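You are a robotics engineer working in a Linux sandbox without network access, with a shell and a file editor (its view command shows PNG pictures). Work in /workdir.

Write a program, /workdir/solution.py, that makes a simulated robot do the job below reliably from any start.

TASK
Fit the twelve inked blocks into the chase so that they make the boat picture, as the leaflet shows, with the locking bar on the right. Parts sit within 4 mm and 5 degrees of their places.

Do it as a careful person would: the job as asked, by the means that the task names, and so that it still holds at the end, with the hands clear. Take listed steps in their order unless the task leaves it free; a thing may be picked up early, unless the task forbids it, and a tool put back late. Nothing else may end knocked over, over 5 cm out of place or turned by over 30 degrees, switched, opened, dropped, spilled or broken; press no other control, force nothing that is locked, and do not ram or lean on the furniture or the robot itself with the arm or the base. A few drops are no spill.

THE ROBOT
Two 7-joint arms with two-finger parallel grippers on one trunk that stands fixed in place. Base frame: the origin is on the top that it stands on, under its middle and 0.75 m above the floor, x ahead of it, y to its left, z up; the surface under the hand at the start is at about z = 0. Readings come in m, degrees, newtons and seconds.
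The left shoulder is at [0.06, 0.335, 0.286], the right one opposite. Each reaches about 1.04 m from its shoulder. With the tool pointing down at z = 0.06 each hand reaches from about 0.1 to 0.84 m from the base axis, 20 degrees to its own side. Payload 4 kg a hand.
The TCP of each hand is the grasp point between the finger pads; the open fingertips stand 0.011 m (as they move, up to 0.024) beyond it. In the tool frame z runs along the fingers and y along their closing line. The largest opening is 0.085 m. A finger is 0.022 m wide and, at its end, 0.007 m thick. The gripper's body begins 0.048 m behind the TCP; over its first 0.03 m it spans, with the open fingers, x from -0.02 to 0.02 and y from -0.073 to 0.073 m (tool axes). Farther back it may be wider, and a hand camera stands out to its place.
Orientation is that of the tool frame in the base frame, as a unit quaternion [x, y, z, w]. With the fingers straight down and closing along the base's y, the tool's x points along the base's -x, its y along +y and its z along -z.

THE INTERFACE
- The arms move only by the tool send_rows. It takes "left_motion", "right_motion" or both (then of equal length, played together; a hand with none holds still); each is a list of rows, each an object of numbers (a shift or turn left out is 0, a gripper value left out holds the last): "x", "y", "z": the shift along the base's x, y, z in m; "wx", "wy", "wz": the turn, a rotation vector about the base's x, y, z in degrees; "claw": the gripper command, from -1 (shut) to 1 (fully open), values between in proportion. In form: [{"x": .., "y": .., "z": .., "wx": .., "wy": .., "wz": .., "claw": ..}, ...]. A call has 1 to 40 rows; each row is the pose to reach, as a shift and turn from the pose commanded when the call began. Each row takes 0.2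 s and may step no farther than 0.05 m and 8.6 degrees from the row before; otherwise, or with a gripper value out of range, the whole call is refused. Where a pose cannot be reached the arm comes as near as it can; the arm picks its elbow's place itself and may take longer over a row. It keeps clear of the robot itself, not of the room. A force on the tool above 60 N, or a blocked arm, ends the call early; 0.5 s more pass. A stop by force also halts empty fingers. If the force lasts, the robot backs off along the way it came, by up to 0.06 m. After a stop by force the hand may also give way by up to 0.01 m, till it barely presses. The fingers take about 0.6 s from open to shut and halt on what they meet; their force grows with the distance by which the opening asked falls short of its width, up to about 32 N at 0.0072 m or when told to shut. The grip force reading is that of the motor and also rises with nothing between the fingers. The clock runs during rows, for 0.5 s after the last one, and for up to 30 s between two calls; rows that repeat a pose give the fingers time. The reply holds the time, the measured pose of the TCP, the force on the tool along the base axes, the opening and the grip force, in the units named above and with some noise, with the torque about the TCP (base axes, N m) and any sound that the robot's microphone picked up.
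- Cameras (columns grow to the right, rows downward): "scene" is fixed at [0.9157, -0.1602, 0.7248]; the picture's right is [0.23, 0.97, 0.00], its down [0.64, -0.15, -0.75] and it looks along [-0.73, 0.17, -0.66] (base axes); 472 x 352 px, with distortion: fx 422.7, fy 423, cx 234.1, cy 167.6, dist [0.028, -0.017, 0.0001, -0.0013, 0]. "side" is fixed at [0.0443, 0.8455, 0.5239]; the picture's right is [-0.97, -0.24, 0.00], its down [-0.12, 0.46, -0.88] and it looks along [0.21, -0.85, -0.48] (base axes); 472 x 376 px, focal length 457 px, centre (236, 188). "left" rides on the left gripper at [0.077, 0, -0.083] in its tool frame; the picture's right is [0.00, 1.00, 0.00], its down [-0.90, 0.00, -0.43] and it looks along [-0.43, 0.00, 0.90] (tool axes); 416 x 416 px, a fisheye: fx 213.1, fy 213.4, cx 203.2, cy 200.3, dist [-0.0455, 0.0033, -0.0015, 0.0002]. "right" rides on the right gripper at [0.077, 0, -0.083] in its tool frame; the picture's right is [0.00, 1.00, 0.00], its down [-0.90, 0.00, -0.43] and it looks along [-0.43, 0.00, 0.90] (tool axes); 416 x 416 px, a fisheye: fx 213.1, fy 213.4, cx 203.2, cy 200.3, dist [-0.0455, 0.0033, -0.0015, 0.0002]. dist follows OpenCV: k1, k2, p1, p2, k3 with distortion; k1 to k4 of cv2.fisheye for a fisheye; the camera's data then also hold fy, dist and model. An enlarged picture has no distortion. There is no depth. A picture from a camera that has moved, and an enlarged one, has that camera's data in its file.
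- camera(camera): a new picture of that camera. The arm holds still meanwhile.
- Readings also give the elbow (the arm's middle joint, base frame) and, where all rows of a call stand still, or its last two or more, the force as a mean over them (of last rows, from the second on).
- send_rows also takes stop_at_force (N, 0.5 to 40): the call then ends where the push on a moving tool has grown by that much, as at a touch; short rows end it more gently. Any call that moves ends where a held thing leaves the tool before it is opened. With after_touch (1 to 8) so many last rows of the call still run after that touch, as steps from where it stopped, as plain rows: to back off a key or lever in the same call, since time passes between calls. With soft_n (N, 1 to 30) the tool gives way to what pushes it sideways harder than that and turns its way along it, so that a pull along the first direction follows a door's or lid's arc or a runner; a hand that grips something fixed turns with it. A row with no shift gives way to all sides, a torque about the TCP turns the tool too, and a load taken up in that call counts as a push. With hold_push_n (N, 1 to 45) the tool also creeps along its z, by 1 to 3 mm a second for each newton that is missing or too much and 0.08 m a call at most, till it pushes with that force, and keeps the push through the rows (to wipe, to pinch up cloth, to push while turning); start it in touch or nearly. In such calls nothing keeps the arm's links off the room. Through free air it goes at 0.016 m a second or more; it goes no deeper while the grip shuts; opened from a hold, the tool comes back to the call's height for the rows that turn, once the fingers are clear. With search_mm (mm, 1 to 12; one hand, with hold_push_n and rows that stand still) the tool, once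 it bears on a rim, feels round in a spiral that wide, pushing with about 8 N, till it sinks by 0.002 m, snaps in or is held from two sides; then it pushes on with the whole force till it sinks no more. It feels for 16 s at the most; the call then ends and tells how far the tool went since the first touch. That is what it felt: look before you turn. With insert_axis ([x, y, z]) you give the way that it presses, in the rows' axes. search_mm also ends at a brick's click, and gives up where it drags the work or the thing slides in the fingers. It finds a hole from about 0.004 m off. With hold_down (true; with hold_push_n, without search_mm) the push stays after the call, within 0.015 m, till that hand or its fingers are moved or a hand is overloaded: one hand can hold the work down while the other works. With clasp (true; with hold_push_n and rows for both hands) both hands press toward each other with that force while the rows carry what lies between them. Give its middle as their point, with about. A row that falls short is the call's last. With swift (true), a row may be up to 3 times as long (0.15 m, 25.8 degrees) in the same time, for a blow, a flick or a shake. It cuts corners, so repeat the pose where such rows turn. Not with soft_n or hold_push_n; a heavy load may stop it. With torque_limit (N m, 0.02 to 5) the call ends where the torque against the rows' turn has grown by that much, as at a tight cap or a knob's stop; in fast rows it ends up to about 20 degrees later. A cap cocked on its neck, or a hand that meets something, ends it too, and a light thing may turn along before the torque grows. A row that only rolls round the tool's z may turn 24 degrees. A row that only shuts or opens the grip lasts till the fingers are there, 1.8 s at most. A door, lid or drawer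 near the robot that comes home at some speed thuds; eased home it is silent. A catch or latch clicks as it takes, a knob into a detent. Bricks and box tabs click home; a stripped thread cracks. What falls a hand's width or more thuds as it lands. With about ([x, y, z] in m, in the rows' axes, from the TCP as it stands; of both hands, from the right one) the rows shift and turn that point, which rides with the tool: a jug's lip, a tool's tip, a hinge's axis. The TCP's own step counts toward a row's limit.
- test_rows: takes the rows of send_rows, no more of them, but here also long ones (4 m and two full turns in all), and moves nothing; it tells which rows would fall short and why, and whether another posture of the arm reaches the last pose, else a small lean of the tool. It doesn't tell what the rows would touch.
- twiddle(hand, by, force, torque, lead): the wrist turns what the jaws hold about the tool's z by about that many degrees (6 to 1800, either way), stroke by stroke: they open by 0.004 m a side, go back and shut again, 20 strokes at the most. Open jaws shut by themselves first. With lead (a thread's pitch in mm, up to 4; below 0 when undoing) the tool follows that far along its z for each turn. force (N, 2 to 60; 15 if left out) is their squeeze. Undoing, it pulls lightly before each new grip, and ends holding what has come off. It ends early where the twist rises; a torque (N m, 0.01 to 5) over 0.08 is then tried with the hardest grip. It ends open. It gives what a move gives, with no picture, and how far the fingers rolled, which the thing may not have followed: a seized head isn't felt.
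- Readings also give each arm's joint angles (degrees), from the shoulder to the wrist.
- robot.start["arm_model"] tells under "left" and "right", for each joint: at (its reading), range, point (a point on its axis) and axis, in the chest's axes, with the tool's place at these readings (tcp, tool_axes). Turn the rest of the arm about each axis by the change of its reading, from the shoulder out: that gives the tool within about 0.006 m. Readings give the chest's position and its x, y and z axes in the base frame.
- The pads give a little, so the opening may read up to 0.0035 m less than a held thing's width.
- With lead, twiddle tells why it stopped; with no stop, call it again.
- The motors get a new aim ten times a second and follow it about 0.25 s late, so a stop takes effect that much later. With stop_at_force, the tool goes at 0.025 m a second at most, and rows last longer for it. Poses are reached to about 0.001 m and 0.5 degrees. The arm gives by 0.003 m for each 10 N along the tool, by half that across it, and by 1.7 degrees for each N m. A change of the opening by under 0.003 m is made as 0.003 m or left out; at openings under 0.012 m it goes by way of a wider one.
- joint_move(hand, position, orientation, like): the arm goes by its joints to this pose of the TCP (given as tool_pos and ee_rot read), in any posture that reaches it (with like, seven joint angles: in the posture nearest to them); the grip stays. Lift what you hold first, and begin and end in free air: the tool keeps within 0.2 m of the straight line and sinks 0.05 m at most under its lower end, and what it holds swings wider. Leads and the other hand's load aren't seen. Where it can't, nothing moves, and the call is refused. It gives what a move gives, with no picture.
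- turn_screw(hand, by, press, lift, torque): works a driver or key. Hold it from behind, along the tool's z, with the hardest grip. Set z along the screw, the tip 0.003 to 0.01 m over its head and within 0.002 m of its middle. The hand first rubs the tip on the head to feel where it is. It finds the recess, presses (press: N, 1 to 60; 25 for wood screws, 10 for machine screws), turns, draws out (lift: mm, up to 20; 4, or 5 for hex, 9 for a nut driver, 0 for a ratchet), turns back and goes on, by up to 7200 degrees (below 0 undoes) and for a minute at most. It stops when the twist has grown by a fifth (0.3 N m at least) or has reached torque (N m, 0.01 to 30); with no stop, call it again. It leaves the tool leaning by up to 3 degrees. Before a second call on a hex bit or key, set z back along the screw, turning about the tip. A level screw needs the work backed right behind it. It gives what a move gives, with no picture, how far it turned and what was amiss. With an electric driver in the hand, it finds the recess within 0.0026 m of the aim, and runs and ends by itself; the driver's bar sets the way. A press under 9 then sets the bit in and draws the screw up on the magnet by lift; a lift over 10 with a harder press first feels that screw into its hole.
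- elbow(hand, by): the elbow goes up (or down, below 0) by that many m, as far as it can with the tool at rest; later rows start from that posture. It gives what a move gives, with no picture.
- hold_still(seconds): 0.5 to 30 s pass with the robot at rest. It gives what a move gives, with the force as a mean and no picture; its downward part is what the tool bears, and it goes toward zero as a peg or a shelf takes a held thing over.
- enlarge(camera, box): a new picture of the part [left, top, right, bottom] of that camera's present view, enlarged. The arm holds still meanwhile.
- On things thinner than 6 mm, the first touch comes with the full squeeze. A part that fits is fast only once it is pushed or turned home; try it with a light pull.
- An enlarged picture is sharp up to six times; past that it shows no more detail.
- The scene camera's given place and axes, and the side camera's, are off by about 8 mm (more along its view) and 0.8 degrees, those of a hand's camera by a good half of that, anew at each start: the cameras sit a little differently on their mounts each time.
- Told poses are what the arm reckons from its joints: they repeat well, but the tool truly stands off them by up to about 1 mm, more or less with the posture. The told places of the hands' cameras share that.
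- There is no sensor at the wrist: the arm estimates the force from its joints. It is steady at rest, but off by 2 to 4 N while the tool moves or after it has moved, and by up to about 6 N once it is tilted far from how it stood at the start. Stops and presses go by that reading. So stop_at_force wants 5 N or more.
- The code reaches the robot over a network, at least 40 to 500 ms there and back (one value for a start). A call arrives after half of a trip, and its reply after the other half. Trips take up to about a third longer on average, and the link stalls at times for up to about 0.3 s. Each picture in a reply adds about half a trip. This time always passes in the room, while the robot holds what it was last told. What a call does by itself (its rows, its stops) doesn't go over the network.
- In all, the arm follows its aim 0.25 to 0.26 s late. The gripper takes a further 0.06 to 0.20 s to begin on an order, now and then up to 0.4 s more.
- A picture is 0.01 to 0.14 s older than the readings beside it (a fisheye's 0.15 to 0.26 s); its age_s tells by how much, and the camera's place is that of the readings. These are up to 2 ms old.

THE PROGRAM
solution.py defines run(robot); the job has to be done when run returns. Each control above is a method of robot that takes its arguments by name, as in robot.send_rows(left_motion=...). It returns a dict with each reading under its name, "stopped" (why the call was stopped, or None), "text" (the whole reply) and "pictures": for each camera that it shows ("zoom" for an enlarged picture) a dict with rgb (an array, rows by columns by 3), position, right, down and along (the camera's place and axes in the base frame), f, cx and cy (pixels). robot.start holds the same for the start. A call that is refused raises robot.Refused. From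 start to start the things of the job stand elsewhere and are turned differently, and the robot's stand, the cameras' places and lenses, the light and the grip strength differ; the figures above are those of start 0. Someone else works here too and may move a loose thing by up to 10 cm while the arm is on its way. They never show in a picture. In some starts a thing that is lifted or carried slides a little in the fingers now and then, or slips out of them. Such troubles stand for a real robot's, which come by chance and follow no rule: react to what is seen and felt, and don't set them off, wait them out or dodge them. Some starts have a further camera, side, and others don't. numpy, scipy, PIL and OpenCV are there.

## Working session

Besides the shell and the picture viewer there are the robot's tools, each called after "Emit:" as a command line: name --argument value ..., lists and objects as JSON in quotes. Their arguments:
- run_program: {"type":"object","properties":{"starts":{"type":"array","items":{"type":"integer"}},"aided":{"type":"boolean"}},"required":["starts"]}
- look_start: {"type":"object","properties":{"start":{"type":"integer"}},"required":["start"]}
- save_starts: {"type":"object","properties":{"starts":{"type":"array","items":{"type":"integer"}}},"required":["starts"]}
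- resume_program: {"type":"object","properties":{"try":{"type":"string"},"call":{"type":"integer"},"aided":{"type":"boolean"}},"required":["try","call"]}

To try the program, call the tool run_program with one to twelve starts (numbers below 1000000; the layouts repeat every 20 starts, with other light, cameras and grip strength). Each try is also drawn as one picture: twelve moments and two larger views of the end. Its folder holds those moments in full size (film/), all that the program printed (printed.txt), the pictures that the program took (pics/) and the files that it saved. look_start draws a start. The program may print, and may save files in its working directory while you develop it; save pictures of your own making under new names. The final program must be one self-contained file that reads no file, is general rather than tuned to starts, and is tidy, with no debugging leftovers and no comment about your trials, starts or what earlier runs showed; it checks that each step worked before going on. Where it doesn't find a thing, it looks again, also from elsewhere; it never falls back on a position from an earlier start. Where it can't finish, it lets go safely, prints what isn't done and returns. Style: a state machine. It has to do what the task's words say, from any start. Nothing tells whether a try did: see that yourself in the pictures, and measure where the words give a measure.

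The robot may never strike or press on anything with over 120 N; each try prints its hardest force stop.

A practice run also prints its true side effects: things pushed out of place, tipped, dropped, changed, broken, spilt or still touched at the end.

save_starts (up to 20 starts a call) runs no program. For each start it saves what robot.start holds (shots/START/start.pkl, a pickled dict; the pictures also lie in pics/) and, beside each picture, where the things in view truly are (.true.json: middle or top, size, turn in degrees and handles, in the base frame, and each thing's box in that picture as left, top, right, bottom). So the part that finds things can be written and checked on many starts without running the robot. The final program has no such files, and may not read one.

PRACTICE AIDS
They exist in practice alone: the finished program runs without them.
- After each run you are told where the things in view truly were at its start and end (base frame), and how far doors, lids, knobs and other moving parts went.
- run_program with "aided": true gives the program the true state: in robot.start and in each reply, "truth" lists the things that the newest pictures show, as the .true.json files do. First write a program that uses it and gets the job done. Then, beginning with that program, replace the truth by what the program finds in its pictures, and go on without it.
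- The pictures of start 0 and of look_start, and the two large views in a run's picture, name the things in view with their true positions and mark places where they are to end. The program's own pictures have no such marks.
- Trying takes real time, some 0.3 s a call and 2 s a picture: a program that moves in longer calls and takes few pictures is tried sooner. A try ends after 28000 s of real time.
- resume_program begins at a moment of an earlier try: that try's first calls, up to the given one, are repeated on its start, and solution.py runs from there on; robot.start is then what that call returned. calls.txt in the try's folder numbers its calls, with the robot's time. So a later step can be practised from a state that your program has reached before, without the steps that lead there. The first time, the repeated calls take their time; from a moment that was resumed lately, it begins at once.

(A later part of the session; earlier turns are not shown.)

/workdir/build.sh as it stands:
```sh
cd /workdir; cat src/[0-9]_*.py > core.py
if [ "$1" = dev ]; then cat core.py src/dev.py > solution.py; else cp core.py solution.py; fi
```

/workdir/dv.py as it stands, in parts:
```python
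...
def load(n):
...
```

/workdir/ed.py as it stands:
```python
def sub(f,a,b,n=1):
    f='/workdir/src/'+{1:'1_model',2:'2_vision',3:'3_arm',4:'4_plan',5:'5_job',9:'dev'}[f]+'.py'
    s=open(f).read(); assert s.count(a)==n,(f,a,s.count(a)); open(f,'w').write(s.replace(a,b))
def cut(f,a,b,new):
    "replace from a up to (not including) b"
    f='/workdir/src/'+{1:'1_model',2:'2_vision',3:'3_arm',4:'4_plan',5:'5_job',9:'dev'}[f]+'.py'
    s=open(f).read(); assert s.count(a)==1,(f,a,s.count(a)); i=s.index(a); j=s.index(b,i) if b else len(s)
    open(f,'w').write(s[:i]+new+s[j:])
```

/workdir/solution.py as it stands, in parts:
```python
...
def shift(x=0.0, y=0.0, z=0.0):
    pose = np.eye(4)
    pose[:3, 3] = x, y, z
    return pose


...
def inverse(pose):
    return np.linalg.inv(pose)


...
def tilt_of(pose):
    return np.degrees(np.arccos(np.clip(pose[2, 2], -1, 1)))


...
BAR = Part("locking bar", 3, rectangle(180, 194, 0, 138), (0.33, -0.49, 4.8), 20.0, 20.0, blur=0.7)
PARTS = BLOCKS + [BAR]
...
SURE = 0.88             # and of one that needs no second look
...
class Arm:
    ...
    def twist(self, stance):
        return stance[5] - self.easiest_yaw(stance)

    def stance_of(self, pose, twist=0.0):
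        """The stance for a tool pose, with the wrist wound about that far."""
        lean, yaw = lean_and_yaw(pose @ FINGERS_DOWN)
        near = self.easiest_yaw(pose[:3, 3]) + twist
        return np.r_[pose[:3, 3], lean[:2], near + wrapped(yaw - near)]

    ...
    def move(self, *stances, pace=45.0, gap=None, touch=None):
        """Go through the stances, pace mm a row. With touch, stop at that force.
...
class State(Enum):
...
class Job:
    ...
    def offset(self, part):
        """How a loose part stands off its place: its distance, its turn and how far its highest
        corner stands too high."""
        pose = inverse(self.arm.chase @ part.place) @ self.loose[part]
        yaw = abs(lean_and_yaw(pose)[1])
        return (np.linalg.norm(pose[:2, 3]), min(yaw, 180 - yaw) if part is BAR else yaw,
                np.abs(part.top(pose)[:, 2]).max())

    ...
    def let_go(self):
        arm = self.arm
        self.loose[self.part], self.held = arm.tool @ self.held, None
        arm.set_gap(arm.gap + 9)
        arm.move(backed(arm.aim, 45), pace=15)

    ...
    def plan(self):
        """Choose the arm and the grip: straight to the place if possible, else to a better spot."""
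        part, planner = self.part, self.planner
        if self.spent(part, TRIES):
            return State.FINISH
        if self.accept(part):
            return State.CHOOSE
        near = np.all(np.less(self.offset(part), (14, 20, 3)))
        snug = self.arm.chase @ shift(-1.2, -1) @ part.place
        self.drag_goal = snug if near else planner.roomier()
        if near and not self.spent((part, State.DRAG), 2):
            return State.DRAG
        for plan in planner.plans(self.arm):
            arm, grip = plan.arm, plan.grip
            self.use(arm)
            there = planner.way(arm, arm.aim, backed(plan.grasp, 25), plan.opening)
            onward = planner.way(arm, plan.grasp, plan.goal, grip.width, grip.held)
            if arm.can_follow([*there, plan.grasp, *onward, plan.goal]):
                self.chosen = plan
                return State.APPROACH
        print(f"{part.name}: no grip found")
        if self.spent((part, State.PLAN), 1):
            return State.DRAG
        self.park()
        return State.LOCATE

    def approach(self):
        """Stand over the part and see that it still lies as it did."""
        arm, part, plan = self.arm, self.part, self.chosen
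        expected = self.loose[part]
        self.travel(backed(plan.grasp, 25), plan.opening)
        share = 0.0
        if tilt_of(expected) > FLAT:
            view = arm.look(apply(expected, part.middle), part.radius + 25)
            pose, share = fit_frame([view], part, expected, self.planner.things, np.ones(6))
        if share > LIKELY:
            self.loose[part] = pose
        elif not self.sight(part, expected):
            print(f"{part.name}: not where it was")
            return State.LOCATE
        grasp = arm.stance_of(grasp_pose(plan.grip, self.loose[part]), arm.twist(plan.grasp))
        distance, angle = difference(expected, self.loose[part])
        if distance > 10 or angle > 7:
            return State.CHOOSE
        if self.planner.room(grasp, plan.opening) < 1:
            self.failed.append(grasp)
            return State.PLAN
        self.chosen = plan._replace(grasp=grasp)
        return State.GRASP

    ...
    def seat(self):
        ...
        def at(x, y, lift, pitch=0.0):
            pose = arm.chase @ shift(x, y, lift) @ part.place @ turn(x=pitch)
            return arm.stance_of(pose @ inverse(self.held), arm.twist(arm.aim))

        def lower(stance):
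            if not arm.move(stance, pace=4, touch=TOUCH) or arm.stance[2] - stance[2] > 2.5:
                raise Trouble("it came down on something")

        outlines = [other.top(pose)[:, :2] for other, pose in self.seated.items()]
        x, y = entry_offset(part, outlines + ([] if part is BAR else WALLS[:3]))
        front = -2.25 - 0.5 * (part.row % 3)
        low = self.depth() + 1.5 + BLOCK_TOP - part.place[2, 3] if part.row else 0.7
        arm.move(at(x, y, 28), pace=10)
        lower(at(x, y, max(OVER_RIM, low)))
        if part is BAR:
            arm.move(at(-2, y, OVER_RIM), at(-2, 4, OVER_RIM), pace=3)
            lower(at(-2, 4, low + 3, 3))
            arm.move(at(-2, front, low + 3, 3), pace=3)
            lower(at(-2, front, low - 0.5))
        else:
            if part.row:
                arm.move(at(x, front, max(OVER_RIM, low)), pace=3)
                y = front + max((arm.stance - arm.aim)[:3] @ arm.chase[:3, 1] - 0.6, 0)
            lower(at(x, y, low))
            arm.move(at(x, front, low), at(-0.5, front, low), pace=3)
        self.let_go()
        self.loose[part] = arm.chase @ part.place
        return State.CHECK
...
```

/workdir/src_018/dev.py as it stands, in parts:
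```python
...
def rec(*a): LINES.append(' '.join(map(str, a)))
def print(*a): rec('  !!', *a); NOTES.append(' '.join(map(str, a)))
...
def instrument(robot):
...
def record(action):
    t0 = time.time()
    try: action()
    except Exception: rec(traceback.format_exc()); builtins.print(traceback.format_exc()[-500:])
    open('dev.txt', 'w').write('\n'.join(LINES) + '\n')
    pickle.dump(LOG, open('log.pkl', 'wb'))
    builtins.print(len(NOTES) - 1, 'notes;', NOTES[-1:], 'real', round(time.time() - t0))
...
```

```bash
cd /workdir && cat ed.py && python - <<'EOF'
from ed import *
sub(5, '''        near = np.all(np.less(self.offset(part), (14, 20, 3)))
        snug = self.arm.chase @ shift(-1.2, -1) @ part.place
''', '''        downhill = self.downhill()
        near = np.all(np.less(self.offset(part), (14, 20, 13 if downhill else 3)))
        snug = self.arm.chase @ shift(-1.2, 2 * downhill or -1) @ part.place
''')
sub(5, '''    def approach(self):
''', '''    def downhill(self):
        """If the bar lies with one end on the rim: 1 if it slopes to the back, -1 to the front."""
        pose = inverse(self.arm.chase) @ self.loose[self.part]
        riding = self.part is BAR and tilt_of(pose) < 10 and abs(pose[1, 2]) > 0.03
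        return np.sign(pose[1, 2]) if riding else 0

    def approach(self):
''')
sub(5, '''            lower(at(-2, 4, low + 3, 3))
            arm.move(at(-2, front, low + 3, 3), pace=3)
            lower(at(-2, front, low - 0.5))
''', '''            lower(at(-2, 4, low + 2.5, 4))
            arm.move(at(-2, front, low + 2.5, 4), pace=3)
            lower(at(-2, front, low - 0.25, 1.5))
''')
EOF
cat > mkresume.py <<'EOF'
"""python mkresume.py TRY FAULT_Y : dev solution that resumes just before the bar is planned."""
import sys, pickle, subprocess, numpy as np
tr, fault = sys.argv[1], sys.argv[2]
subprocess.run(['sh', 'build.sh', 'dev'])
L = pickle.load(open(f'runs/{tr}/log.pkl', 'rb'))
i = next(k for k, e in enumerate(L) if e['part'] == 'locking bar' and e['state'] == 'approach')
e = L[i]; arms = {}
for x in L[:i + 1]: arms[x['side']] = dict(mount=x['mount'].tolist(), cast=x['cast'].tolist(), chase=x['chase'].tolist())
st = dict(arms=arms, side=e['side'], busy=L[i - 1]['side'], seated=e['seated'], poses={k: v.tolist() for k, v in e['poses'].items()})
open('solution.py', 'a').write(f'''
ST = {st!r}
FAULT = {fault}
def run(robot):
    job = instrument(robot)
    for a in job.arms:
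        s = ST['arms'][a.side]; a.mount, a.cast, a.chase, a.calibrated = np.array(s['mount']), np.array(s['cast']), np.array(s['chase']), True
        if a.side == ST['busy']: job.arm = a
    ch = np.array(ST['arms'][ST['side']]['chase'])
    for p in PARTS:
        pose = np.array(ST['poses'][p.name]); job.merits[p] = SURE
        if p.name in ST['seated']: job.seated[p] = inverse(ch) @ pose
        else: job.loose[p] = pose
    job.find_chase = lambda: State.CHOOSE
    seat = job.seat
    def faulty():
        job.seat = seat; arm = job.arm
        for lift in (28, 11):
            arm.move(arm.stance_of(arm.chase @ shift(-1.2, FAULT, lift) @ BAR.place @ inverse(job.held), arm.twist(arm.aim)), pace=5)
        job.let_go(); job.loose[BAR] = arm.chase @ BAR.place
        rec('  ## practice fault', FAULT)
        return State.CHECK
    if FAULT: job.seat = faulty
    record(job.run)
''')
print(e['side'], L[i-1]['side'], e['t'])
EOF
for s in 52 53 57 58; do python mkresume.py 019_start$s -3; done; sed -n 376,381p runs/019_start58/calls.txt
```

```text
def sub(f,a,b,n=1):
    f='/workdir/src/'+{1:'1_model',2:'2_vision',3:'3_arm',4:'4_plan',5:'5_job',9:'dev'}[f]+'.py'
    s=open(f).read(); assert s.count(a)==n,(f,a,s.count(a)); open(f,'w').write(s.replace(a,b))
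def cut(f,a,b,new):
    "replace from a up to (not including) b"
    f='/workdir/src/'+{1:'1_model',2:'2_vision',3:'3_arm',4:'4_plan',5:'5_job',9:'dev'}[f]+'.py'
    s=open(f).read(); assert s.count(a)==1,(f,a,s.count(a)); i=s.index(a); j=s.index(b,i) if b else len(s)
    open(f,'w').write(s[:i]+new+s[j:])
376 657.5 s send_rows
377 657.6 s enlarge
378 662.7 s send_rows
379 666.4 s joint_move
380 666.4 s test_rows
381 671.0 s send_rowsTraceback (most recent call last):
  File "/workdir/mkresume.py", line 8, in <module>
    for x in L[:i + 1]: arms[x['side']] = dict(mount=x['mount'].tolist(), cast=x['cast'].tolist(), chase=x['chase'].tolist())
                                                                                                         ^^^^^^^^^^^^^^^^^
AttributeError: 'NoneType' object has no attribute 'tolist'
Traceback (most recent call last):
  File "/workdir/mkresume.py", line 8, in <module>
    for x in L[:i + 1]: arms[x['side']] = dict(mount=x['mount'].tolist(), cast=x['cast'].tolist(), chase=x['chase'].tolist())
                                                                                                         ^^^^^^^^^^^^^^^^^
AttributeError: 'NoneType' object has no attribute 'tolist'
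Traceback (most recent call last):
  File "/workdir/mkresume.py", line 8, in <module>
    for x in L[:i + 1]: arms[x['side']] = dict(mount=x['mount'].tolist(), cast=x['cast'].tolist(), chase=x['chase'].tolist())
                                                                                                         ^^^^^^^^^^^^^^^^^
AttributeError: 'NoneType' object has no attribute 'tolist'
Traceback (most recent call last):
  File "/workdir/mkresume.py", line 8, in <module>
    for x in L[:i + 1]: arms[x['side']] = dict(mount=x['mount'].tolist(), cast=x['cast'].tolist(), chase=x['chase'].tolist())
                                                                                                         ^^^^^^^^^^^^^^^^^
AttributeError: 'NoneType' object has no attribute 'tolist'
```

```bash
cd /workdir && sed -i 's/^for x in L\[:i + 1\]:/for x in [y for y in L[:i + 1] if y["chase"] is not None]:/' mkresume.py && sed -i "s/^print(e\['side'\].*/print(tr, e['side'], L[i-1]['side'], [l for l in open(f'runs\/{tr}\/calls.txt') if 'enlarge' in l and abs(float(l.split()[1]) - L[i-1]['t']) < 0.3])/" mkresume.py && for s in 52 53 57 58; do python mkresume.py 019_start$s -3; done
```

```text
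019_start52 left left ['334 574.7 s enlarge\n']
019_start53 right right ['335 596.3 s enlarge\n']
019_start57 right right ['400 727.5 s enlarge\n']
019_start58 left right ['377 657.6 s enlarge\n']
```

Emit:
resume_program --try "019_start58" --call 377 --aided true

```text
start 58: the program ran to its end; ended at 733 s after 47 calls; force stops 0; side effects: none; picture: runs/020_start58/film.png
truly, at the start (base frame, m): hull block middle [0.39, 0.349, 0.023], turned -82.0 degrees; sea block middle [0.303, -0.361, 0.023], turned 158.0 degrees; wake block middle [0.306, 0.363, 0.023], turned -138.0 degrees; dawn sky block middle [0.389, -0.312, 0.023], turned -120.0 degrees; headland block middle [0.134, -0.17, 0.011], turned 109.0 degrees; jib block middle [0.298, 0.225, 0.023], turned -70.0 degrees; locking bar middle [0.405, 0.02, 0.022], turned 0.0 degrees; sail block middle [0.213, 0.204, 0.023], turned -105.0 degrees; hill block middle [0.421, -0.129, 0.023], turned -66.0 degrees; cloud block middle [0.217, 0.33, 0.023], turned -10.0 degrees; topsail block middle [0.299, -0.17, 0.023], turned -170.0 degrees; sun block middle [0.407, 0.157, 0.023], turned 145.0 degrees; gull block middle [0.162, -0.308, 0.021], turned -175.0 degrees; woodcut leaflet middle [0.585, -0.063, 0.133], turned -93.0 degrees; napkin middle [0.562, 0.427, 0.018], its own corners [[0.598, 0.461, 0.001], [0.642, 0.378, 0.001], [0.567, 0.5, 0.001], [0.527, 0.52, 0.001]], 22% lying open; woodcut board middle [0.305, 0.02, 0.006], turned -90.0 degrees
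truly, at the end (base frame, m): hull block middle [0.227, 0.03, 0.027], turned -90.0 degrees; sea block middle [0.227, 0.092, 0.027], turned -90.0 degrees; wake block middle [0.227, -0.031, 0.027], turned -90.0 degrees; dawn sky block middle [0.32, 0.062, 0.027], turned -90.0 degrees; headland block middle [0.273, 0.087, 0.027], turned -90.0 degrees; jib block middle [0.273, 0.053, 0.027], turned -90.0 degrees; locking bar middle [0.275, -0.07, 0.026], turned 90.0 degrees; sail block middle [0.273, 0.002, 0.027], turned -90.0 degrees; hill block middle [0.273, -0.031, 0.027], turned -90.0 degrees; cloud block middle [0.32, 0.098, 0.027], turned -90.0 degrees; topsail block middle [0.32, 0.029, 0.027], turned -89.0 degrees; sun block middle [0.32, -0.04, 0.027], turned -89.0 degrees; gull block middle [0.32, -0.002, 0.027], turned -90.0 degrees; napkin middle [0.562, 0.427, 0.018], its own corners [[0.598, 0.461, 0.001], [0.642, 0.378, 0.001], [0.567, 0.5, 0.001], [0.527, 0.52, 0.001]], 22% lying open
0 notes; ['All parts are in the chase.'] real 84
```

```bash
cd /workdir && cut -c1-210 runs/020_start58/dev.txt; python mkresume.py 019_start57 3
```

```text
      JOINTMOVE [-39.400660663479414, 15.0, 0.0, 95.0, 0.0, 70.0, 28.1] [-54.8, 9.3, -17.6, 98.1, 2.8, 73.0, 57.4]
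  666 #0 l plan [locking bar] -> APPROACH rest None grasp [404.2  19.6  50.9   0.   -0.   89.8] goal [274.7 -68.1  54.7  -0.   -0.  179.9] tw -48 goal tw 62 roll 0 w 13.7 open 28 q[-24, 8, 18]
  671 #1 l approach [locking bar] -> GRASP merit 0.99 tilt 0 at [404.9  22.9  31.5] err [-0.1  2.9 -0.5 -0.   0. ] q[33, 38, -13]
        lag [ 0.1  0.4 -0.3  0.2  0.   0.1] gap 27.7
        lag [ 0.1 -0.  -0.1  0.2  0.1  0.1] gap 27.7
        lag [ 0.2  0.2 -0.3  0.2  0.   0.1] gap 13.7
  678 #1 l grasp [locking bar] -> CARRY  q[33, 36, -12]
  681 #3 l carry [locking bar] -> SEAT depth 5.1 vs plan [-0.5  2.6  0.1  0.  -0.1 -0.1] err [-0.2  1.2 -0.3 -0.2 -0.6] chase [274.8  21.5 -90. ] q[70, 35, 12]
  ## practice fault -3
  693 #4 l check [locking bar] -> CHOOSE merit 0.91 tilt 0 at [275.2 -66.9  35.5] err [ 0.2  2.1 -0.5  0.3  0. ] OFF [-1.6  0.4 -0.  -0.   0.   0.2] q[51, 29, -11]
  696 #7 l review [None] -> CHOOSE sea[-1.  -0.7  0. ] hull[-1.  -0.9 -0. ] wake[-1.5 -0.8  0.1] head[-1.5 -0.8  0. ] jib[-2.  -1.2  0. ] sail[-3.3 -1.3  0.3] hill[-2.9 -1.2 -0.3] clou[-1.1 -0.8 -0.6] dawn[-1.3
  696 #7 l plan [sail] -> DRAG  q[51, 16, -4]
        lag [ 0.3 -0.5 -0.4  0.   0.  -0.1] gap 10.4
      STOP stopped in row 12 (left hand): the force on the tool changed by as muc
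        lag [ 0.1 -0.8 -0.1  0.2  0.   0.1] gap 10.4
        lag [0.6 0.9 1.5 0.2 0.  0.4] gap 10.4
        lag [ 0.2 -0.3 -0.3  0.   0.   0.4] gap 10.4
  708 #7 l drag [sail] -> CHECK  q[47, 27, -12]
  708 #8 l check [sail] -> CHOOSE merit 0.97 tilt 0 at [270.9  10.2  37.5] err [ 0.3  2.9 -0.5 -0.3  0. ] OFF [-0.8 -0.6 -0.  -0.   0.  -0.2] q[47, 27, -12]
  713 #12 l review [None] -> CHOOSE sea[-0.7 -0.6  0.1] hull[-0.6 -0.7  0.4] wake[-1.1 -0.9 -0. ] head[-1.2 -0.8 -0. ] jib[-1.6 -1.2  0. ] sail[ 0.3 -0.8 -0. ] hill[-0.3 -0.4  0. ] clou[-0.8 -0.8 -0.8] dawn[-0.
  716 #13 l locate [topsail] -> PLAN merit 0.98 tilt 2 at [316.2  30.1  42.8] err [ 0.8  0.3  4.7 -0.6  1.5] q[46, 14, -4]
  716 #13 l plan [topsail] -> APPROACH rest None grasp [321.5  31.3  59.4   0.    1.5  90.4] goal [321.1  31.3  54.2  -0.   -0.   89.9] tw -41 goal tw -41 roll 0 w 45.7 open 60 q[46, 14, -4]
  721 #14 l approach [topsail] -> PLAN merit 0.79 tilt 0 at [314.3  32.3  37.5] err [-0.8  2.5 -0.5 -0.5  0. ] q[40, 31, -10]
  721 #14 l plan [topsail] -> CHOOSE  q[40, 31, -10]
  726 #17 l review [None] -> FINISH sea[-0.7 -0.5  0. ] hull[-0.6 -0.6  0.3] wake[-1.  -1.  -0.1] head[-1.2 -0.6 -0.1] jib[-1.6 -1.1 -0. ] sail[ 0.3 -0.7  0. ] hill[-0.2 -0.4 -0. ] clou[-0.7 -0.7 -0.7] dawn[-0.
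  !! All parts are in the chase.
  733 #17 l finish [None] -> DONE  q[-14, 8, 29]
019_start57 right right ['400 727.5 s enlarge\n']
```

Emit:
resume_program --try "019_start57" --call 400 --aided true

```text
start 57: the program ran to its end; ended at 791 s after 34 calls; force stops 0; side effects: none; picture: runs/021_start57/film.png
truly, at the start (base frame, m): hull block middle [0.383, 0.241, 0.023], turned 62.0 degrees; sea block middle [0.286, -0.385, 0.023], turned -111.0 degrees; wake block middle [0.328, 0.372, 0.02], turned 166.0 degrees; dawn sky block middle [0.383, -0.432, 0.023], turned 26.0 degrees; headland block middle [0.212, -0.28, 0.023], turned -100.0 degrees; jib block middle [0.298, 0.125, 0.023], turned -70.0 degrees; locking bar middle [0.405, -0.08, 0.022], turned 0.0 degrees; sail block middle [0.213, 0.104, 0.023], turned -105.0 degrees; hill block middle [0.411, -0.248, 0.023], turned 131.0 degrees; cloud block middle [0.217, 0.23, 0.023], turned -10.0 degrees; topsail block middle [0.299, -0.27, 0.023], turned -170.0 degrees; sun block middle [0.386, 0.112, 0.023], turned -115.0 degrees; gull block middle [0.174, -0.466, 0.023], turned -108.0 degrees; woodcut board middle [0.305, -0.08, 0.006], turned -90.0 degrees; printing chase middle [0.275, -0.08, 0.019], turned -90.0 degrees; woodcut leaflet middle [0.582, -0.093, 0.133], turned -93.0 degrees
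truly, at the end (base frame, m): hull block middle [0.227, -0.069, 0.027], turned -90.0 degrees; sea block middle [0.227, -0.008, 0.027], turned -90.0 degrees; wake block middle [0.227, -0.13, 0.027], turned -90.0 degrees; dawn sky block middle [0.32, -0.038, 0.027], turned -89.0 degrees; headland block middle [0.273, -0.013, 0.027], turned -90.0 degrees; jib block middle [0.273, -0.047, 0.027], turned -90.0 degrees; locking bar middle [0.275, -0.168, 0.026], turned 90.0 degrees; sail block middle [0.273, -0.095, 0.027], turned -90.0 degrees; hill block middle [0.273, -0.129, 0.027], turned -90.0 degrees; cloud block middle [0.321, -0.002, 0.027], turned -89.0 degrees; topsail block middle [0.319, -0.07, 0.027], turned -89.0 degrees; sun block middle [0.319, -0.14, 0.027], turned -90.0 degrees; gull block middle [0.32, -0.102, 0.027], turned -90.0 degrees; napkin middle [0.562, 0.327, 0.018], its own corners [[0.598, 0.361, 0.001], [0.642, 0.278, 0.001], [0.567, 0.4, 0.001], [0.527, 0.42, 0.001]], 22% lying open
1 notes; ['All parts are in the chase.'] real 69
```

```bash
cd /workdir && grep -v ' lag ' runs/021_start57/dev.txt | cut -c1-210; python mkresume.py 019_start58 -6
```

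```text
    0 #0 r plan [locking bar] -> APPROACH rest None grasp [ 404.8  -79.8   51.3    0.    -0.  -270. ] goal [ 274.7 -169.6   55.3   -0.    -0.  -180.1] tw -126 goal tw -37 roll 0 w 13.7 open 28 q[11, 24, -32]
  737 #1 r approach [locking bar] -> GRASP merit 0.99 tilt 0 at [404.5 -79.8  32.2] err [-0.5  0.2  0.2 -0.   0. ] q[49, 34, 19]
  744 #1 r grasp [locking bar] -> CARRY  q[49, 33, 20]
  747 #3 r carry [locking bar] -> SEAT depth 4.7 vs plan [ 0.5 -0.5 -0.4 -0.   0.  -0.1] err [-0.4 -0.5 -0.1 -0.1 -0.9] chase [274.7 -79.6 -90.1] q[32, 19, -5]
  ## practice fault 3
  !! locking bar: not yet in its place
  760 #4 r check [locking bar] -> CHOOSE merit 0.97 tilt 2 at [ 278.6 -168.8   39.3] err [ 0.9 -0.8 -1.7 -1.  -2.2] OFF [-0.8  3.9  3.1  1.8  0.  -1. ] q[7, 23, -30]
  760 #4 r plan [locking bar] -> DRAG  q[7, 23, -30]
      STOP stopped in row 12 (right hand): the force on the tool changed by as mu
  774 #4 r drag [locking bar] -> CHECK  q[33, 15, -4]
  778 #5 r check [locking bar] -> CHOOSE merit 0.90 tilt 0 at [ 275.  -168.3   36.2] err [-0.  -0.3  0.2 -0.1  0. ] OFF [-1.4  0.3 -0.  -0.   0.  -0. ] q[9, 22, -27]
  785 #9 r review [None] -> FINISH sea[-0.8 -0.8 -0.1] hull[-1.  -0.8  0.1] wake[-1.3 -1.1  0. ] head[-0.7 -1.   0.3] jib[-0.9 -1.1  0. ] sail[-1.7 -1.1  0.3] hill[-1.8 -0.9 -0.5] clou[-0.2  0.2  0.5] dawn[-0.8
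  !! All parts are in the chase.
  791 #9 r finish [None] -> DONE  q[-31, 8, 10]
019_start58 left right ['377 657.6 s enlarge\n']
```

Emit:
resume_program --try "019_start58" --call 377 --aided true

```text
start 58: the program ran to its end; ended at 778 s after 58 calls; force stops 0; side effects: none; picture: runs/022_start58/film.png
truly, at the start (base frame, m): hull block middle [0.39, 0.349, 0.023], turned -82.0 degrees; sea block middle [0.303, -0.361, 0.023], turned 158.0 degrees; wake block middle [0.306, 0.363, 0.023], turned -138.0 degrees; dawn sky block middle [0.389, -0.312, 0.023], turned -120.0 degrees; headland block middle [0.134, -0.17, 0.011], turned 109.0 degrees; jib block middle [0.298, 0.225, 0.023], turned -70.0 degrees; locking bar middle [0.405, 0.02, 0.022], turned 0.0 degrees; sail block middle [0.213, 0.204, 0.023], turned -105.0 degrees; hill block middle [0.421, -0.129, 0.023], turned -66.0 degrees; cloud block middle [0.217, 0.33, 0.023], turned -10.0 degrees; topsail block middle [0.299, -0.17, 0.023], turned -170.0 degrees; sun block middle [0.407, 0.157, 0.023], turned 145.0 degrees; gull block middle [0.162, -0.308, 0.021], turned -175.0 degrees; woodcut leaflet middle [0.585, -0.063, 0.133], turned -93.0 degrees; napkin middle [0.562, 0.427, 0.018], its own corners [[0.598, 0.461, 0.001], [0.642, 0.378, 0.001], [0.567, 0.5, 0.001], [0.527, 0.52, 0.001]], 22% lying open; woodcut board middle [0.305, 0.02, 0.006], turned -90.0 degrees
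truly, at the end (base frame, m): hull block middle [0.227, 0.03, 0.027], turned -90.0 degrees; sea block middle [0.227, 0.092, 0.027], turned -90.0 degrees; wake block middle [0.227, -0.031, 0.027], turned -90.0 degrees; dawn sky block middle [0.32, 0.062, 0.027], turned -90.0 degrees; headland block middle [0.273, 0.087, 0.027], turned -90.0 degrees; jib block middle [0.273, 0.053, 0.027], turned -90.0 degrees; locking bar middle [0.275, -0.068, 0.026], turned 90.0 degrees; sail block middle [0.273, 0.005, 0.027], turned -90.0 degrees; hill block middle [0.273, -0.029, 0.027], turned -90.0 degrees; cloud block middle [0.32, 0.098, 0.027], turned -90.0 degrees; topsail block middle [0.319, 0.029, 0.027], turned -90.0 degrees; sun block middle [0.32, -0.039, 0.027], turned -90.0 degrees; gull block middle [0.319, -0.002, 0.027], turned -90.0 degrees; napkin middle [0.562, 0.427, 0.018], its own corners [[0.598, 0.461, 0.001], [0.642, 0.378, 0.001], [0.567, 0.5, 0.001], [0.527, 0.52, 0.001]], 22% lying open
4 notes; ['All parts are in the chase.'] real 110
```

```bash
cd /workdir && grep -v ' lag ' runs/022_start58/dev.txt | cut -c1-210; grep -n "def refine" -A 42 src/2_vision.py
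```

```text
      JOINTMOVE [-39.400660663479414, 15.0, 0.0, 95.0, 0.0, 70.0, 28.1] [-54.9, 9.3, -17.8, 98.2, 2.9, 72.9, 57.0]
  666 #0 l plan [locking bar] -> APPROACH rest None grasp [404.2  19.6  50.9   0.   -0.   89.8] goal [274.7 -68.1  54.7  -0.   -0.  179.9] tw -48 goal tw 62 roll 0 w 13.7 open 28 q[-24, 8, 18]
  671 #1 l approach [locking bar] -> GRASP merit 0.99 tilt 0 at [405.1  22.9  31.5] err [ 0.1  2.9 -0.5 -0.   0. ] q[33, 38, -13]
  677 #1 l grasp [locking bar] -> CARRY  q[33, 36, -12]
  681 #3 l carry [locking bar] -> SEAT depth 2.3 vs plan [-1.1  2.9 -3.8 -4.2 -0.4  0.4] err [ 0.3  2.6 -5.   0.5 -0.9] chase [274.7  21.2 -90. ] q[69, 35, 12]
  ## practice fault -6
  !! locking bar: not yet in its place
  693 #4 l check [locking bar] -> CHOOSE merit 0.95 tilt 1 at [269.1 -66.6  40.6] err [-0.1  2.4 -0.4 -0.9 -2.9] OFF [-2.2 -5.6  5.1 -1.1  0.   0.1] q[51, 29, -10]
  !! locking bar: no grip found
  699 #4 l plan [locking bar] -> LOCATE  q[-18, 8, 24]
  704 #5 l locate [locking bar] -> PLAN merit 0.95 tilt 1 at [269.9 -67.8  42.4] err [ 1.1  1.2  1.4 -1.3 -3.2] q[52, 22, -14]
  711 #5 r plan [locking bar] -> APPROACH rest 0 grasp [ 270.1  -67.8   63.6    0.    -0.  -180.3] goal [ 320.  -189.1   52.7    0.6    0.6 -225. ] tw -52 goal tw -73 roll 0 w 13.7 open 28 q[-54, 9, -17]
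  716 #6 r approach [locking bar] -> GRASP merit 0.89 tilt 0 at [268.1 -69.3  45.7] err [-0.9 -0.3  4.7 -0.1 -4. ] q[33, 27, -22]
  721 #6 r grasp [locking bar] TROUBLE at [ 268.7  -69.    67.    -0.     0.9 -179. ] q [34.5, 30.0, -21.4, 124.9, 20.6, 29.0, -70.5]
  !! locking bar: the fingers did not shut on it
  723 #6 r recover [locking bar] -> LOCATE  q[33, 28, -23]
  728 #7 r locate [locking bar] -> PLAN merit 0.94 tilt 0 at [269.  -67.7  45.7] err [ 0.   1.3  4.7  1.2 -4. ] q[20, 25, -43]
  733 #7 l plan [locking bar] -> APPROACH rest None grasp [269.  -67.7  64.9   0.    0.  182.2] goal [274.7 -68.8  54.7  -0.   -0.  180. ] tw 64 goal tw 62 roll 0 w 13.7 open 28 q[-18, 8, 24]
  738 #8 l approach [locking bar] -> GRASP merit 0.91 tilt 0 at [270.3 -67.5  45.5] err [ 1.3  1.5  4.5 -0.3 -4. ] q[64, 34, 3]
  743 #8 l grasp [locking bar] TROUBLE at [270.9 -68.   65.2  -0.2   0.1 180.8] q [64.0, 37.1, 3.2, 104.5, -3.4, 38.3, -59.5]
  !! locking bar: the fingers did not shut on it
  746 #8 l recover [locking bar] -> LOCATE  q[64, 35, 3]
  749 #9 l locate [locking bar] -> PLAN merit 0.93 tilt 3 at [269.3 -67.8  44.1] err [ 0.8  1.2  3.1 -1.  -0.9] q[52, 22, -13]
  749 #9 l plan [locking bar] -> DRAG  q[52, 22, -13]
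      STOP stopped in row 15 (left hand): the force on the tool changed by as muc
  763 #9 l drag [locking bar] -> CHECK  q[63, 32, 2]
  768 #10 l check [locking bar] -> CHOOSE merit 0.92 tilt 0 at [275.3 -66.6  35.5] err [ 0.3  1.4 -0.5  0.4  0. ] OFF [  -2.1    0.6   -0.    -0.    -0.  -179.6] q[43, 30, -22]
  771 #13 l review [None] -> FINISH sea[-0.9 -0.7  0. ] hull[-1.  -0.9 -0. ] wake[-1.5 -0.8  0. ] head[-1.4 -0.8 -0. ] jib[-1.8 -1.3 -0. ] sail[-3.2 -1.3  0.3] hill[-2.8 -0.8  0.3] clou[-0.9 -0.9 -0.6] dawn[-1.
  !! All parts are in the chase.
  778 #13 l finish [None] -> DONE  q[-25, 8, 17]
362:def refine(view, part, starts, ground, solids=()):
363-    """The best fit from these rough poses: lying flat if that will do, else leaning."""
364-    fits = [Sighting(starts[0])]
365-    for start in starts:
366-        for level in ground.levels(part, start):
367-            flat = along_ray(view, levelled(start), level + part.height)
368-            fits.append(fit_part(view, part, flat, LYING, solids))
369-    best = max(fits, key=merit)
370-    if merit(best) > 0.92:
371-        return best
372-    leans = [(8, 0), (-8, 0)] if part is BAR else 20 * COMPASS[::24]
373-    spread = (30, 30, 12, 25, FIXED if part is BAR else 25, 30)     # one view hides the bar's roll
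374-    for start in starts[:3]:
375-        if ground.uneven(part, start):
376-            for guess in [start] + [levelled(start) @ turn(*lean) for lean in leans]:
377-                fit = fit_part(view, part, guess, spread, solids)
378-                apart = np.abs(part.top(fit.pose) - part.top(best.pose))[:, 2].max() > 4
379-                if (tilt_of(fit.pose) < 50 and ground.bears(part, fit.pose)
380-                        and merit(fit) > max(merit(best) + (0.08 if apart else 0.25), 0.8)):
381-                    fits.append(fit)
382-    return max(fits, key=merit)
383-
384-
385-def search(view, parts, ground, solids=()):
386-    """Sightings of those of the parts that the picture shows anywhere."""
387-    z = ground.board + BLOCKS[0].height
388-    patches = find_patches(view, parts, z)
389-    sightings = {}
390-    for part in parts:
391-        alike = [patch for patch in patches if colour_error(patch.colour, part.colour) < 3.2]
392-        guesses = [guess for patch in alike for guess in likely_poses(part, patch, z)]
393-        starts = []
394-        for _, pose in sorted(guesses, key=lambda guess: guess[0]):
395-            if ground.holds(pose) and all(np.any(np.greater(difference(pose, start), (4, 12)))
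396-                                          for start in starts):
397-                starts.append(pose)
398-        if starts:
399-            best = refine(view, part, starts[:6], ground, solids)
400-            if merit(best) > (SURE if ground.taken(part, best.pose) else 0.6):
401-                sightings[part] = best
402-    return sightings
403-
404-
```

```bash
cd /workdir && python - <<'EOF'
from ed import *
cut(5, '    def downhill(self):', '    def approach(self):', '''    def off_rim(self):
        """A bar that lies along its slot but too high has one end on the rim. The way to draw
        it then: 1 to the back, -1 to the front. Otherwise 0."""
        pose = inverse(self.arm.chase @ self.part.place) @ self.loose[self.part]
        x, y, z = pose[:3, 3]
        riding = self.part is BAR and tilt_of(pose) < 10 and abs(x) < 6 and z > 1.5
        return np.sign(60 * pose[1, 2] - y) if riding else 0

''')
sub(5, '''        downhill = self.downhill()
        near = np.all(np.less(self.offset(part), (14, 20, 13 if downhill else 3)))
        snug = self.arm.chase @ shift(-1.2, 2 * downhill or -1) @ part.place
''', '''        way = self.off_rim()
        near = np.all(np.less(self.offset(part), (14, 20, 13 if way else 3)))
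        snug = self.arm.chase @ shift(-1.2, 2 * way if way else -1) @ part.place
''')
EOF
python mkresume.py 019_start58 -5
```

```text
019_start58 left right ['377 657.6 s enlarge\n']
```

Emit:
resume_program --try "019_start58" --call 377 --aided true

```text
start 58: the program ran to its end; ended at 719 s after 33 calls; force stops 0; side effects: none; picture: runs/023_start58/film.png
truly, at the start (base frame, m): hull block middle [0.39, 0.349, 0.023], turned -82.0 degrees; sea block middle [0.303, -0.361, 0.023], turned 158.0 degrees; wake block middle [0.306, 0.363, 0.023], turned -138.0 degrees; dawn sky block middle [0.389, -0.312, 0.023], turned -120.0 degrees; headland block middle [0.134, -0.17, 0.011], turned 109.0 degrees; jib block middle [0.298, 0.225, 0.023], turned -70.0 degrees; locking bar middle [0.405, 0.02, 0.022], turned 0.0 degrees; sail block middle [0.213, 0.204, 0.023], turned -105.0 degrees; hill block middle [0.421, -0.129, 0.023], turned -66.0 degrees; cloud block middle [0.217, 0.33, 0.023], turned -10.0 degrees; topsail block middle [0.299, -0.17, 0.023], turned -170.0 degrees; sun block middle [0.407, 0.157, 0.023], turned 145.0 degrees; gull block middle [0.162, -0.308, 0.021], turned -175.0 degrees; woodcut leaflet middle [0.585, -0.063, 0.133], turned -93.0 degrees; napkin middle [0.562, 0.427, 0.018], its own corners [[0.598, 0.461, 0.001], [0.642, 0.378, 0.001], [0.567, 0.5, 0.001], [0.527, 0.52, 0.001]], 22% lying open; woodcut board middle [0.305, 0.02, 0.006], turned -90.0 degrees
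truly, at the end (base frame, m): hull block middle [0.227, 0.03, 0.027], turned -90.0 degrees; sea block middle [0.227, 0.092, 0.027], turned -90.0 degrees; wake block middle [0.227, -0.031, 0.027], turned -90.0 degrees; dawn sky block middle [0.32, 0.062, 0.027], turned -90.0 degrees; headland block middle [0.273, 0.087, 0.027], turned -90.0 degrees; jib block middle [0.273, 0.053, 0.027], turned -90.0 degrees; locking bar middle [0.274, -0.07, 0.026], turned 90.0 degrees; sail block middle [0.273, 0.005, 0.027], turned -90.0 degrees; hill block middle [0.273, -0.029, 0.027], turned -90.0 degrees; cloud block middle [0.32, 0.098, 0.027], turned -90.0 degrees; topsail block middle [0.319, 0.029, 0.027], turned -90.0 degrees; sun block middle [0.32, -0.04, 0.027], turned -89.0 degrees; gull block middle [0.319, -0.002, 0.027], turned -90.0 degrees; napkin middle [0.562, 0.427, 0.018], its own corners [[0.598, 0.461, 0.001], [0.642, 0.378, 0.001], [0.567, 0.5, 0.001], [0.527, 0.52, 0.001]], 22% lying open
1 notes; ['All parts are in the chase.'] real 75
```

```bash
cd /workdir && grep -v ' lag ' runs/023_start58/dev.txt | cut -c1-210; python mkresume.py 019_start53 -4
```

```text
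      JOINTMOVE [-39.400660663479414, 15.0, 0.0, 95.0, 0.0, 70.0, 28.6] [-53.8, 9.3, -17.0, 98.2, 3.1, 73.1, 56.5]
  666 #0 l plan [locking bar] -> APPROACH rest None grasp [404.2  19.6  50.9   0.   -0.   89.8] goal [274.7 -68.1  54.7  -0.   -0.  179.9] tw -48 goal tw 62 roll 0 w 13.7 open 28 q[-24, 8, 18]
  671 #1 l approach [locking bar] -> GRASP merit 0.99 tilt 0 at [405.2  22.9  31.5] err [ 0.2  2.9 -0.5 -0.   0. ] q[33, 37, -13]
  677 #1 l grasp [locking bar] -> CARRY  q[33, 37, -12]
  681 #3 l carry [locking bar] -> SEAT depth 5.2 vs plan [-0.7  1.6  0.2 -0.   0.  -0.1] err [-0.3  1.3 -1.2 -0.2 -3.8] chase [274.7  21.4 -90. ] q[70, 35, 13]
  ## practice fault -5
  !! locking bar: not yet in its place
  692 #4 l check [locking bar] -> CHOOSE merit 0.95 tilt 0 at [269.9 -66.7  39.9] err [-1.1  2.3 -1.1 -1.3 -3.7] OFF [-1.9 -4.8  4.4  0.3 -0.  -0.3] q[51, 29, -11]
  692 #4 l plan [locking bar] -> DRAG  q[51, 29, -11]
      STOP stopped in row 12 (left hand): the force on the tool changed by as muc
  705 #4 l drag [locking bar] -> CHECK  q[71, 33, 14]
  709 #5 l check [locking bar] -> CHOOSE merit 0.95 tilt 0 at [274.6 -67.3  35.5] err [ 0.6  2.7 -0.5  0.   0. ] OFF [-1.3 -0.1 -0.  -0.   0.   0. ] q[51, 29, -10]
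  712 #8 l review [None] -> FINISH sea[-0.5 -0.7  0.1] hull[-0.5 -0.9 -0. ] wake[-0.8 -1.  -0. ] head[-1.  -0.8  0. ] jib[-1.5 -1.2  0. ] sail[-2.9 -1.3  0.3] hill[-2.3 -1.2 -0.4] clou[-0.5 -0.9 -0.6] dawn[-0.8
  !! All parts are in the chase.
  719 #8 l finish [None] -> DONE  q[-12, 8, 32]
019_start53 right right ['335 596.3 s enlarge\n']
```

Emit:
resume_program --try "019_start53" --call 335 --aided true

```text
start 53: the program ran to its end; ended at 650 s after 31 calls; force stops 0; side effects: none; picture: runs/024_start53/film.png
truly, at the start (base frame, m): hull block middle [0.388, 0.377, 0.023], turned 81.0 degrees; sea block middle [0.337, -0.378, 0.023], turned -26.0 degrees; wake block middle [0.299, 0.375, 0.023], turned 80.0 degrees; dawn sky block middle [0.39, -0.273, 0.023], turned -158.0 degrees; headland block middle [0.178, -0.18, 0.023], turned -54.0 degrees; jib block middle [0.298, 0.225, 0.023], turned -70.0 degrees; locking bar middle [0.4, -0.025, 0.022], turned 12.0 degrees; sail block middle [0.134, 0.172, 0.011], turned 16.0 degrees; hill block middle [0.393, -0.146, 0.023], turned -161.0 degrees; cloud block middle [0.217, 0.33, 0.023], turned -10.0 degrees; topsail block middle [0.295, -0.204, 0.023], turned 160.0 degrees; sun block middle [0.405, 0.119, 0.023], turned 174.0 degrees; gull block middle [0.157, -0.383, 0.019], turned 115.0 degrees; woodcut leaflet middle [0.586, 0.042, 0.133], turned -93.0 degrees; napkin middle [0.562, 0.427, 0.018], its own corners [[0.598, 0.461, 0.001], [0.642, 0.378, 0.001], [0.567, 0.5, 0.001], [0.527, 0.52, 0.001]], 22% lying open; woodcut board middle [0.305, 0.02, 0.006], turned -90.0 degrees
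truly, at the end (base frame, m): hull block middle [0.227, 0.031, 0.027], turned -90.0 degrees; sea block middle [0.227, 0.092, 0.027], turned -90.0 degrees; wake block middle [0.227, -0.032, 0.027], turned -90.0 degrees; dawn sky block middle [0.319, 0.062, 0.027], turned -90.0 degrees; headland block middle [0.273, 0.087, 0.027], turned -90.0 degrees; jib block middle [0.273, 0.053, 0.027], turned -90.0 degrees; locking bar middle [0.274, -0.07, 0.026], turned -90.0 degrees; sail block middle [0.273, 0.005, 0.027], turned -90.0 degrees; hill block middle [0.273, -0.029, 0.027], turned -90.0 degrees; cloud block middle [0.32, 0.098, 0.027], turned -90.0 degrees; topsail block middle [0.319, 0.03, 0.027], turned -90.0 degrees; sun block middle [0.32, -0.04, 0.027], turned -91.0 degrees; gull block middle [0.319, -0.001, 0.027], turned -89.0 degrees; napkin middle [0.562, 0.427, 0.018], its own corners [[0.598, 0.461, 0.001], [0.642, 0.378, 0.001], [0.567, 0.5, 0.001], [0.527, 0.52, 0.001]], 22% lying open
1 notes; ['All parts are in the chase.'] real 68
```

```bash
cd /workdir && grep -v ' lag ' runs/024_start53/dev.txt | cut -c1-210
```

```text
    0 #0 r plan [locking bar] -> APPROACH rest None grasp [400.8 -25.   51.    0.   -0.  -77.6] goal [ 274.7  -68.6   55.4    0.     0.  -180.3] tw 61 goal tw -51 roll 0 w 13.7 open 28 q[62, 27, 17]
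  599 #1 r approach [locking bar] -> GRASP merit 1.00 tilt 0 at [399.9 -24.6  32.2] err [-0.1  0.4  0.2  0.1  0. ] q[50, 36, 13]
  606 #1 r grasp [locking bar] -> CARRY  q[50, 35, 13]
  610 #3 r carry [locking bar] -> SEAT depth 4.9 vs plan [-0.2 -0.7 -0.2 -0.  -0.2 -0.2] err [ 0.3  0.8 -0.1 -0.4 -0.7] chase [275.1  20.2 -90.3] q[82, 29, 42]
  ## practice fault -4
  !! locking bar: not yet in its place
  622 #4 r check [locking bar] -> CHOOSE merit 0.97 tilt 4 at [271.5 -68.5  41.4] err [-0.1  1.5  0.5 -0.2 -0.5] OFF [-1.3 -3.2  5.2 -3.5  0.   0.1] q[64, 25, 23]
  622 #4 r plan [locking bar] -> DRAG  q[64, 25, 23]
      STOP stopped in row 14 (right hand): the force on the tool changed by as mu
  636 #4 r drag [locking bar] -> CHECK  q[83, 27, 45]
  640 #5 r check [locking bar] -> CHOOSE merit 0.94 tilt 0 at [274.9 -69.4  36.2] err [0.9 0.6 0.2 0.  0. ] OFF [-0.4  0.2  0.   0.  -0.   0.3] q[64, 25, 23]
  643 #8 r review [None] -> FINISH sea[-1.1 -0.6 -0.3] hull[-1.4 -0.8  0.1] wake[-0.8 -0.9 -0.2] head[-0.9 -0.7 -0.2] jib[-1.2 -1.1 -0.1] sail[-1.7 -1.2 -0.1] hill[-2.2 -1.2 -0.2] clou[-0.7 -0.8 -0.1] dawn[-1.2
  !! All parts are in the chase.
  650 #8 r finish [None] -> DONE  q[10, 12, 62]
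```

```bash
cd /workdir && diff -r src src_018; python mkresume.py 019_start53 0
```

```text
diff -r src/5_job.py src_018/5_job.py
315,317c315,316
<         way = self.off_rim()
<         near = np.all(np.less(self.offset(part), (14, 20, 13 if way else 3)))
<         snug = self.arm.chase @ shift(-1.2, 2 * way if way else -1) @ part.place
---
>         near = np.all(np.less(self.offset(part), (14, 20, 3)))
>         snug = self.arm.chase @ shift(-1.2, -1) @ part.place
335,342d333
<     def off_rim(self):
<         """A bar that lies along its slot but too high has one end on the rim. The way to draw
<         it then: 1 to the back, -1 to the front. Otherwise 0."""
<         pose = inverse(self.arm.chase @ self.part.place) @ self.loose[self.part]
<         x, y, z = pose[:3, 3]
<         riding = self.part is BAR and tilt_of(pose) < 10 and abs(x) < 6 and z > 1.5
<         return np.sign(60 * pose[1, 2] - y) if riding else 0
< 
444,446c435,437
<             lower(at(-2, 4, low + 2.5, 4))
<             arm.move(at(-2, front, low + 2.5, 4), pace=3)
<             lower(at(-2, front, low - 0.25, 1.5))
---
>             lower(at(-2, 4, low + 3, 3))
>             arm.move(at(-2, front, low + 3, 3), pace=3)
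>             lower(at(-2, front, low - 0.5))
019_start53 right right ['335 596.3 s enlarge\n']
```

Emit:
resume_program --try "019_start53" --call 335 --aided true

```text
start 53: the program ran to its end; ended at 641 s after 30 calls; force stops 0; side effects: none; picture: runs/025_start53/film.png
truly, at the start (base frame, m): hull block middle [0.388, 0.377, 0.023], turned 81.0 degrees; sea block middle [0.337, -0.378, 0.023], turned -26.0 degrees; wake block middle [0.299, 0.375, 0.023], turned 80.0 degrees; dawn sky block middle [0.39, -0.273, 0.023], turned -158.0 degrees; headland block middle [0.178, -0.18, 0.023], turned -54.0 degrees; jib block middle [0.298, 0.225, 0.023], turned -70.0 degrees; locking bar middle [0.4, -0.025, 0.022], turned 12.0 degrees; sail block middle [0.134, 0.172, 0.011], turned 16.0 degrees; hill block middle [0.393, -0.146, 0.023], turned -161.0 degrees; cloud block middle [0.217, 0.33, 0.023], turned -10.0 degrees; topsail block middle [0.295, -0.204, 0.023], turned 160.0 degrees; sun block middle [0.405, 0.119, 0.023], turned 174.0 degrees; gull block middle [0.157, -0.383, 0.019], turned 115.0 degrees; woodcut leaflet middle [0.586, 0.042, 0.133], turned -93.0 degrees; napkin middle [0.562, 0.427, 0.018], its own corners [[0.598, 0.461, 0.001], [0.642, 0.378, 0.001], [0.567, 0.5, 0.001], [0.527, 0.52, 0.001]], 22% lying open; woodcut board middle [0.305, 0.02, 0.006], turned -90.0 degrees
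truly, at the end (base frame, m): hull block middle [0.227, 0.031, 0.027], turned -90.0 degrees; sea block middle [0.227, 0.092, 0.027], turned -90.0 degrees; wake block middle [0.227, -0.03, 0.027], turned -90.0 degrees; dawn sky block middle [0.319, 0.062, 0.027], turned -90.0 degrees; headland block middle [0.273, 0.087, 0.027], turned -90.0 degrees; jib block middle [0.273, 0.053, 0.027], turned -90.0 degrees; locking bar middle [0.274, -0.068, 0.026], turned -90.0 degrees; sail block middle [0.273, 0.005, 0.027], turned -90.0 degrees; hill block middle [0.273, -0.029, 0.027], turned -90.0 degrees; cloud block middle [0.32, 0.098, 0.027], turned -90.0 degrees; topsail block middle [0.319, 0.029, 0.027], turned -90.0 degrees; sun block middle [0.32, -0.039, 0.027], turned -90.0 degrees; gull block middle [0.319, -0.001, 0.027], turned -89.0 degrees; napkin middle [0.562, 0.427, 0.018], its own corners [[0.598, 0.461, 0.001], [0.642, 0.378, 0.001], [0.567, 0.5, 0.001], [0.527, 0.52, 0.001]], 22% lying open
0 notes; ['All parts are in the chase.'] real 62
```

```bash
cd /workdir && cut -c1-190 $(ls -d runs/*_start53 | tail -n 1)/dev.txt; python mkresume.py 019_start58 0
```

```text
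    0 #0 r plan [locking bar] -> APPROACH rest None grasp [400.8 -25.   51.    0.   -0.  -77.6] goal [ 274.7  -68.6   55.4    0.     0.  -180.3] tw 61 goal tw -51 roll 0 w 13.7 open 28 q[62,
  599 #1 r approach [locking bar] -> GRASP merit 0.99 tilt 0 at [399.5 -24.6  32.2] err [-0.5  0.4  0.2  0.1  0. ] q[50, 36, 12]
        lag [-0.3  0.1 -0.  -0.1  0.1  0. ] gap 27.2
        lag [-0.3  0.5 -0.5 -0.   0.2  0. ] gap 27.2
        lag [-0.3  0.5 -0.  -0.   0.2  0. ] gap 13.6
  606 #1 r grasp [locking bar] -> CARRY  q[51, 35, 13]
  610 #3 r carry [locking bar] -> SEAT depth 4.6 vs plan [-0.2 -1.  -0.5 -0.  -0.2 -0.3] err [ 0.2  1.1 -0.3 -0.3 -1.7] chase [275.   20.1 -90.1] q[82, 29, 43]
        lag [-0.6  0.8  0.3 -0.3  0.  -0.1] gap 13.6
        lag [-0.6  0.4 -0.1  0.1 -0.1 -0.1] gap 13.6
        lag [-0.6  0.9 -0.3  0.1 -0.2 -0.1] gap 13.6
        lag [-0.4  0.6  0.8  0.3 -0.1 -0.1] gap 13.6
        lag [ 0.   0.3 -0.1  0.3 -0.1 -0.1] gap 13.6
        lag [ 0.9  0.2  0.6  0.  -0.1 -0.1] gap 13.6
        lag [-0.2  0.3 -0.   0.  -0.1 -0.1] gap 22.4
  623 #3 r seat [locking bar] -> CHECK  q[86, 26, 46]
  628 #4 r check [locking bar] -> CHOOSE merit 0.87 tilt 0 at [274.7 -67.7  36.2] err [ 0.7  0.3  0.2 -0.3  0. ] OFF [-2.2 -0.1  0.   0.  -0.  -0.2] q[64, 25, 23]
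  635 #8 r review [None] -> FINISH sea[-1.1 -0.6 -0.3] hull[-1.4 -0.7  0.1] wake[-2.2 -0.9 -0.1] head[-0.8 -0.7 -0.2] jib[-1.2 -1.1 -0.1] sail[-1.7 -1.1 -0. ] hill[-2.4 -0.9 -0. ] clou[-0.7 
  !! All parts are in the chase.
  641 #8 r finish [None] -> DONE  q[10, 11, 61]
019_start58 left right ['377 657.6 s enlarge\n']
```

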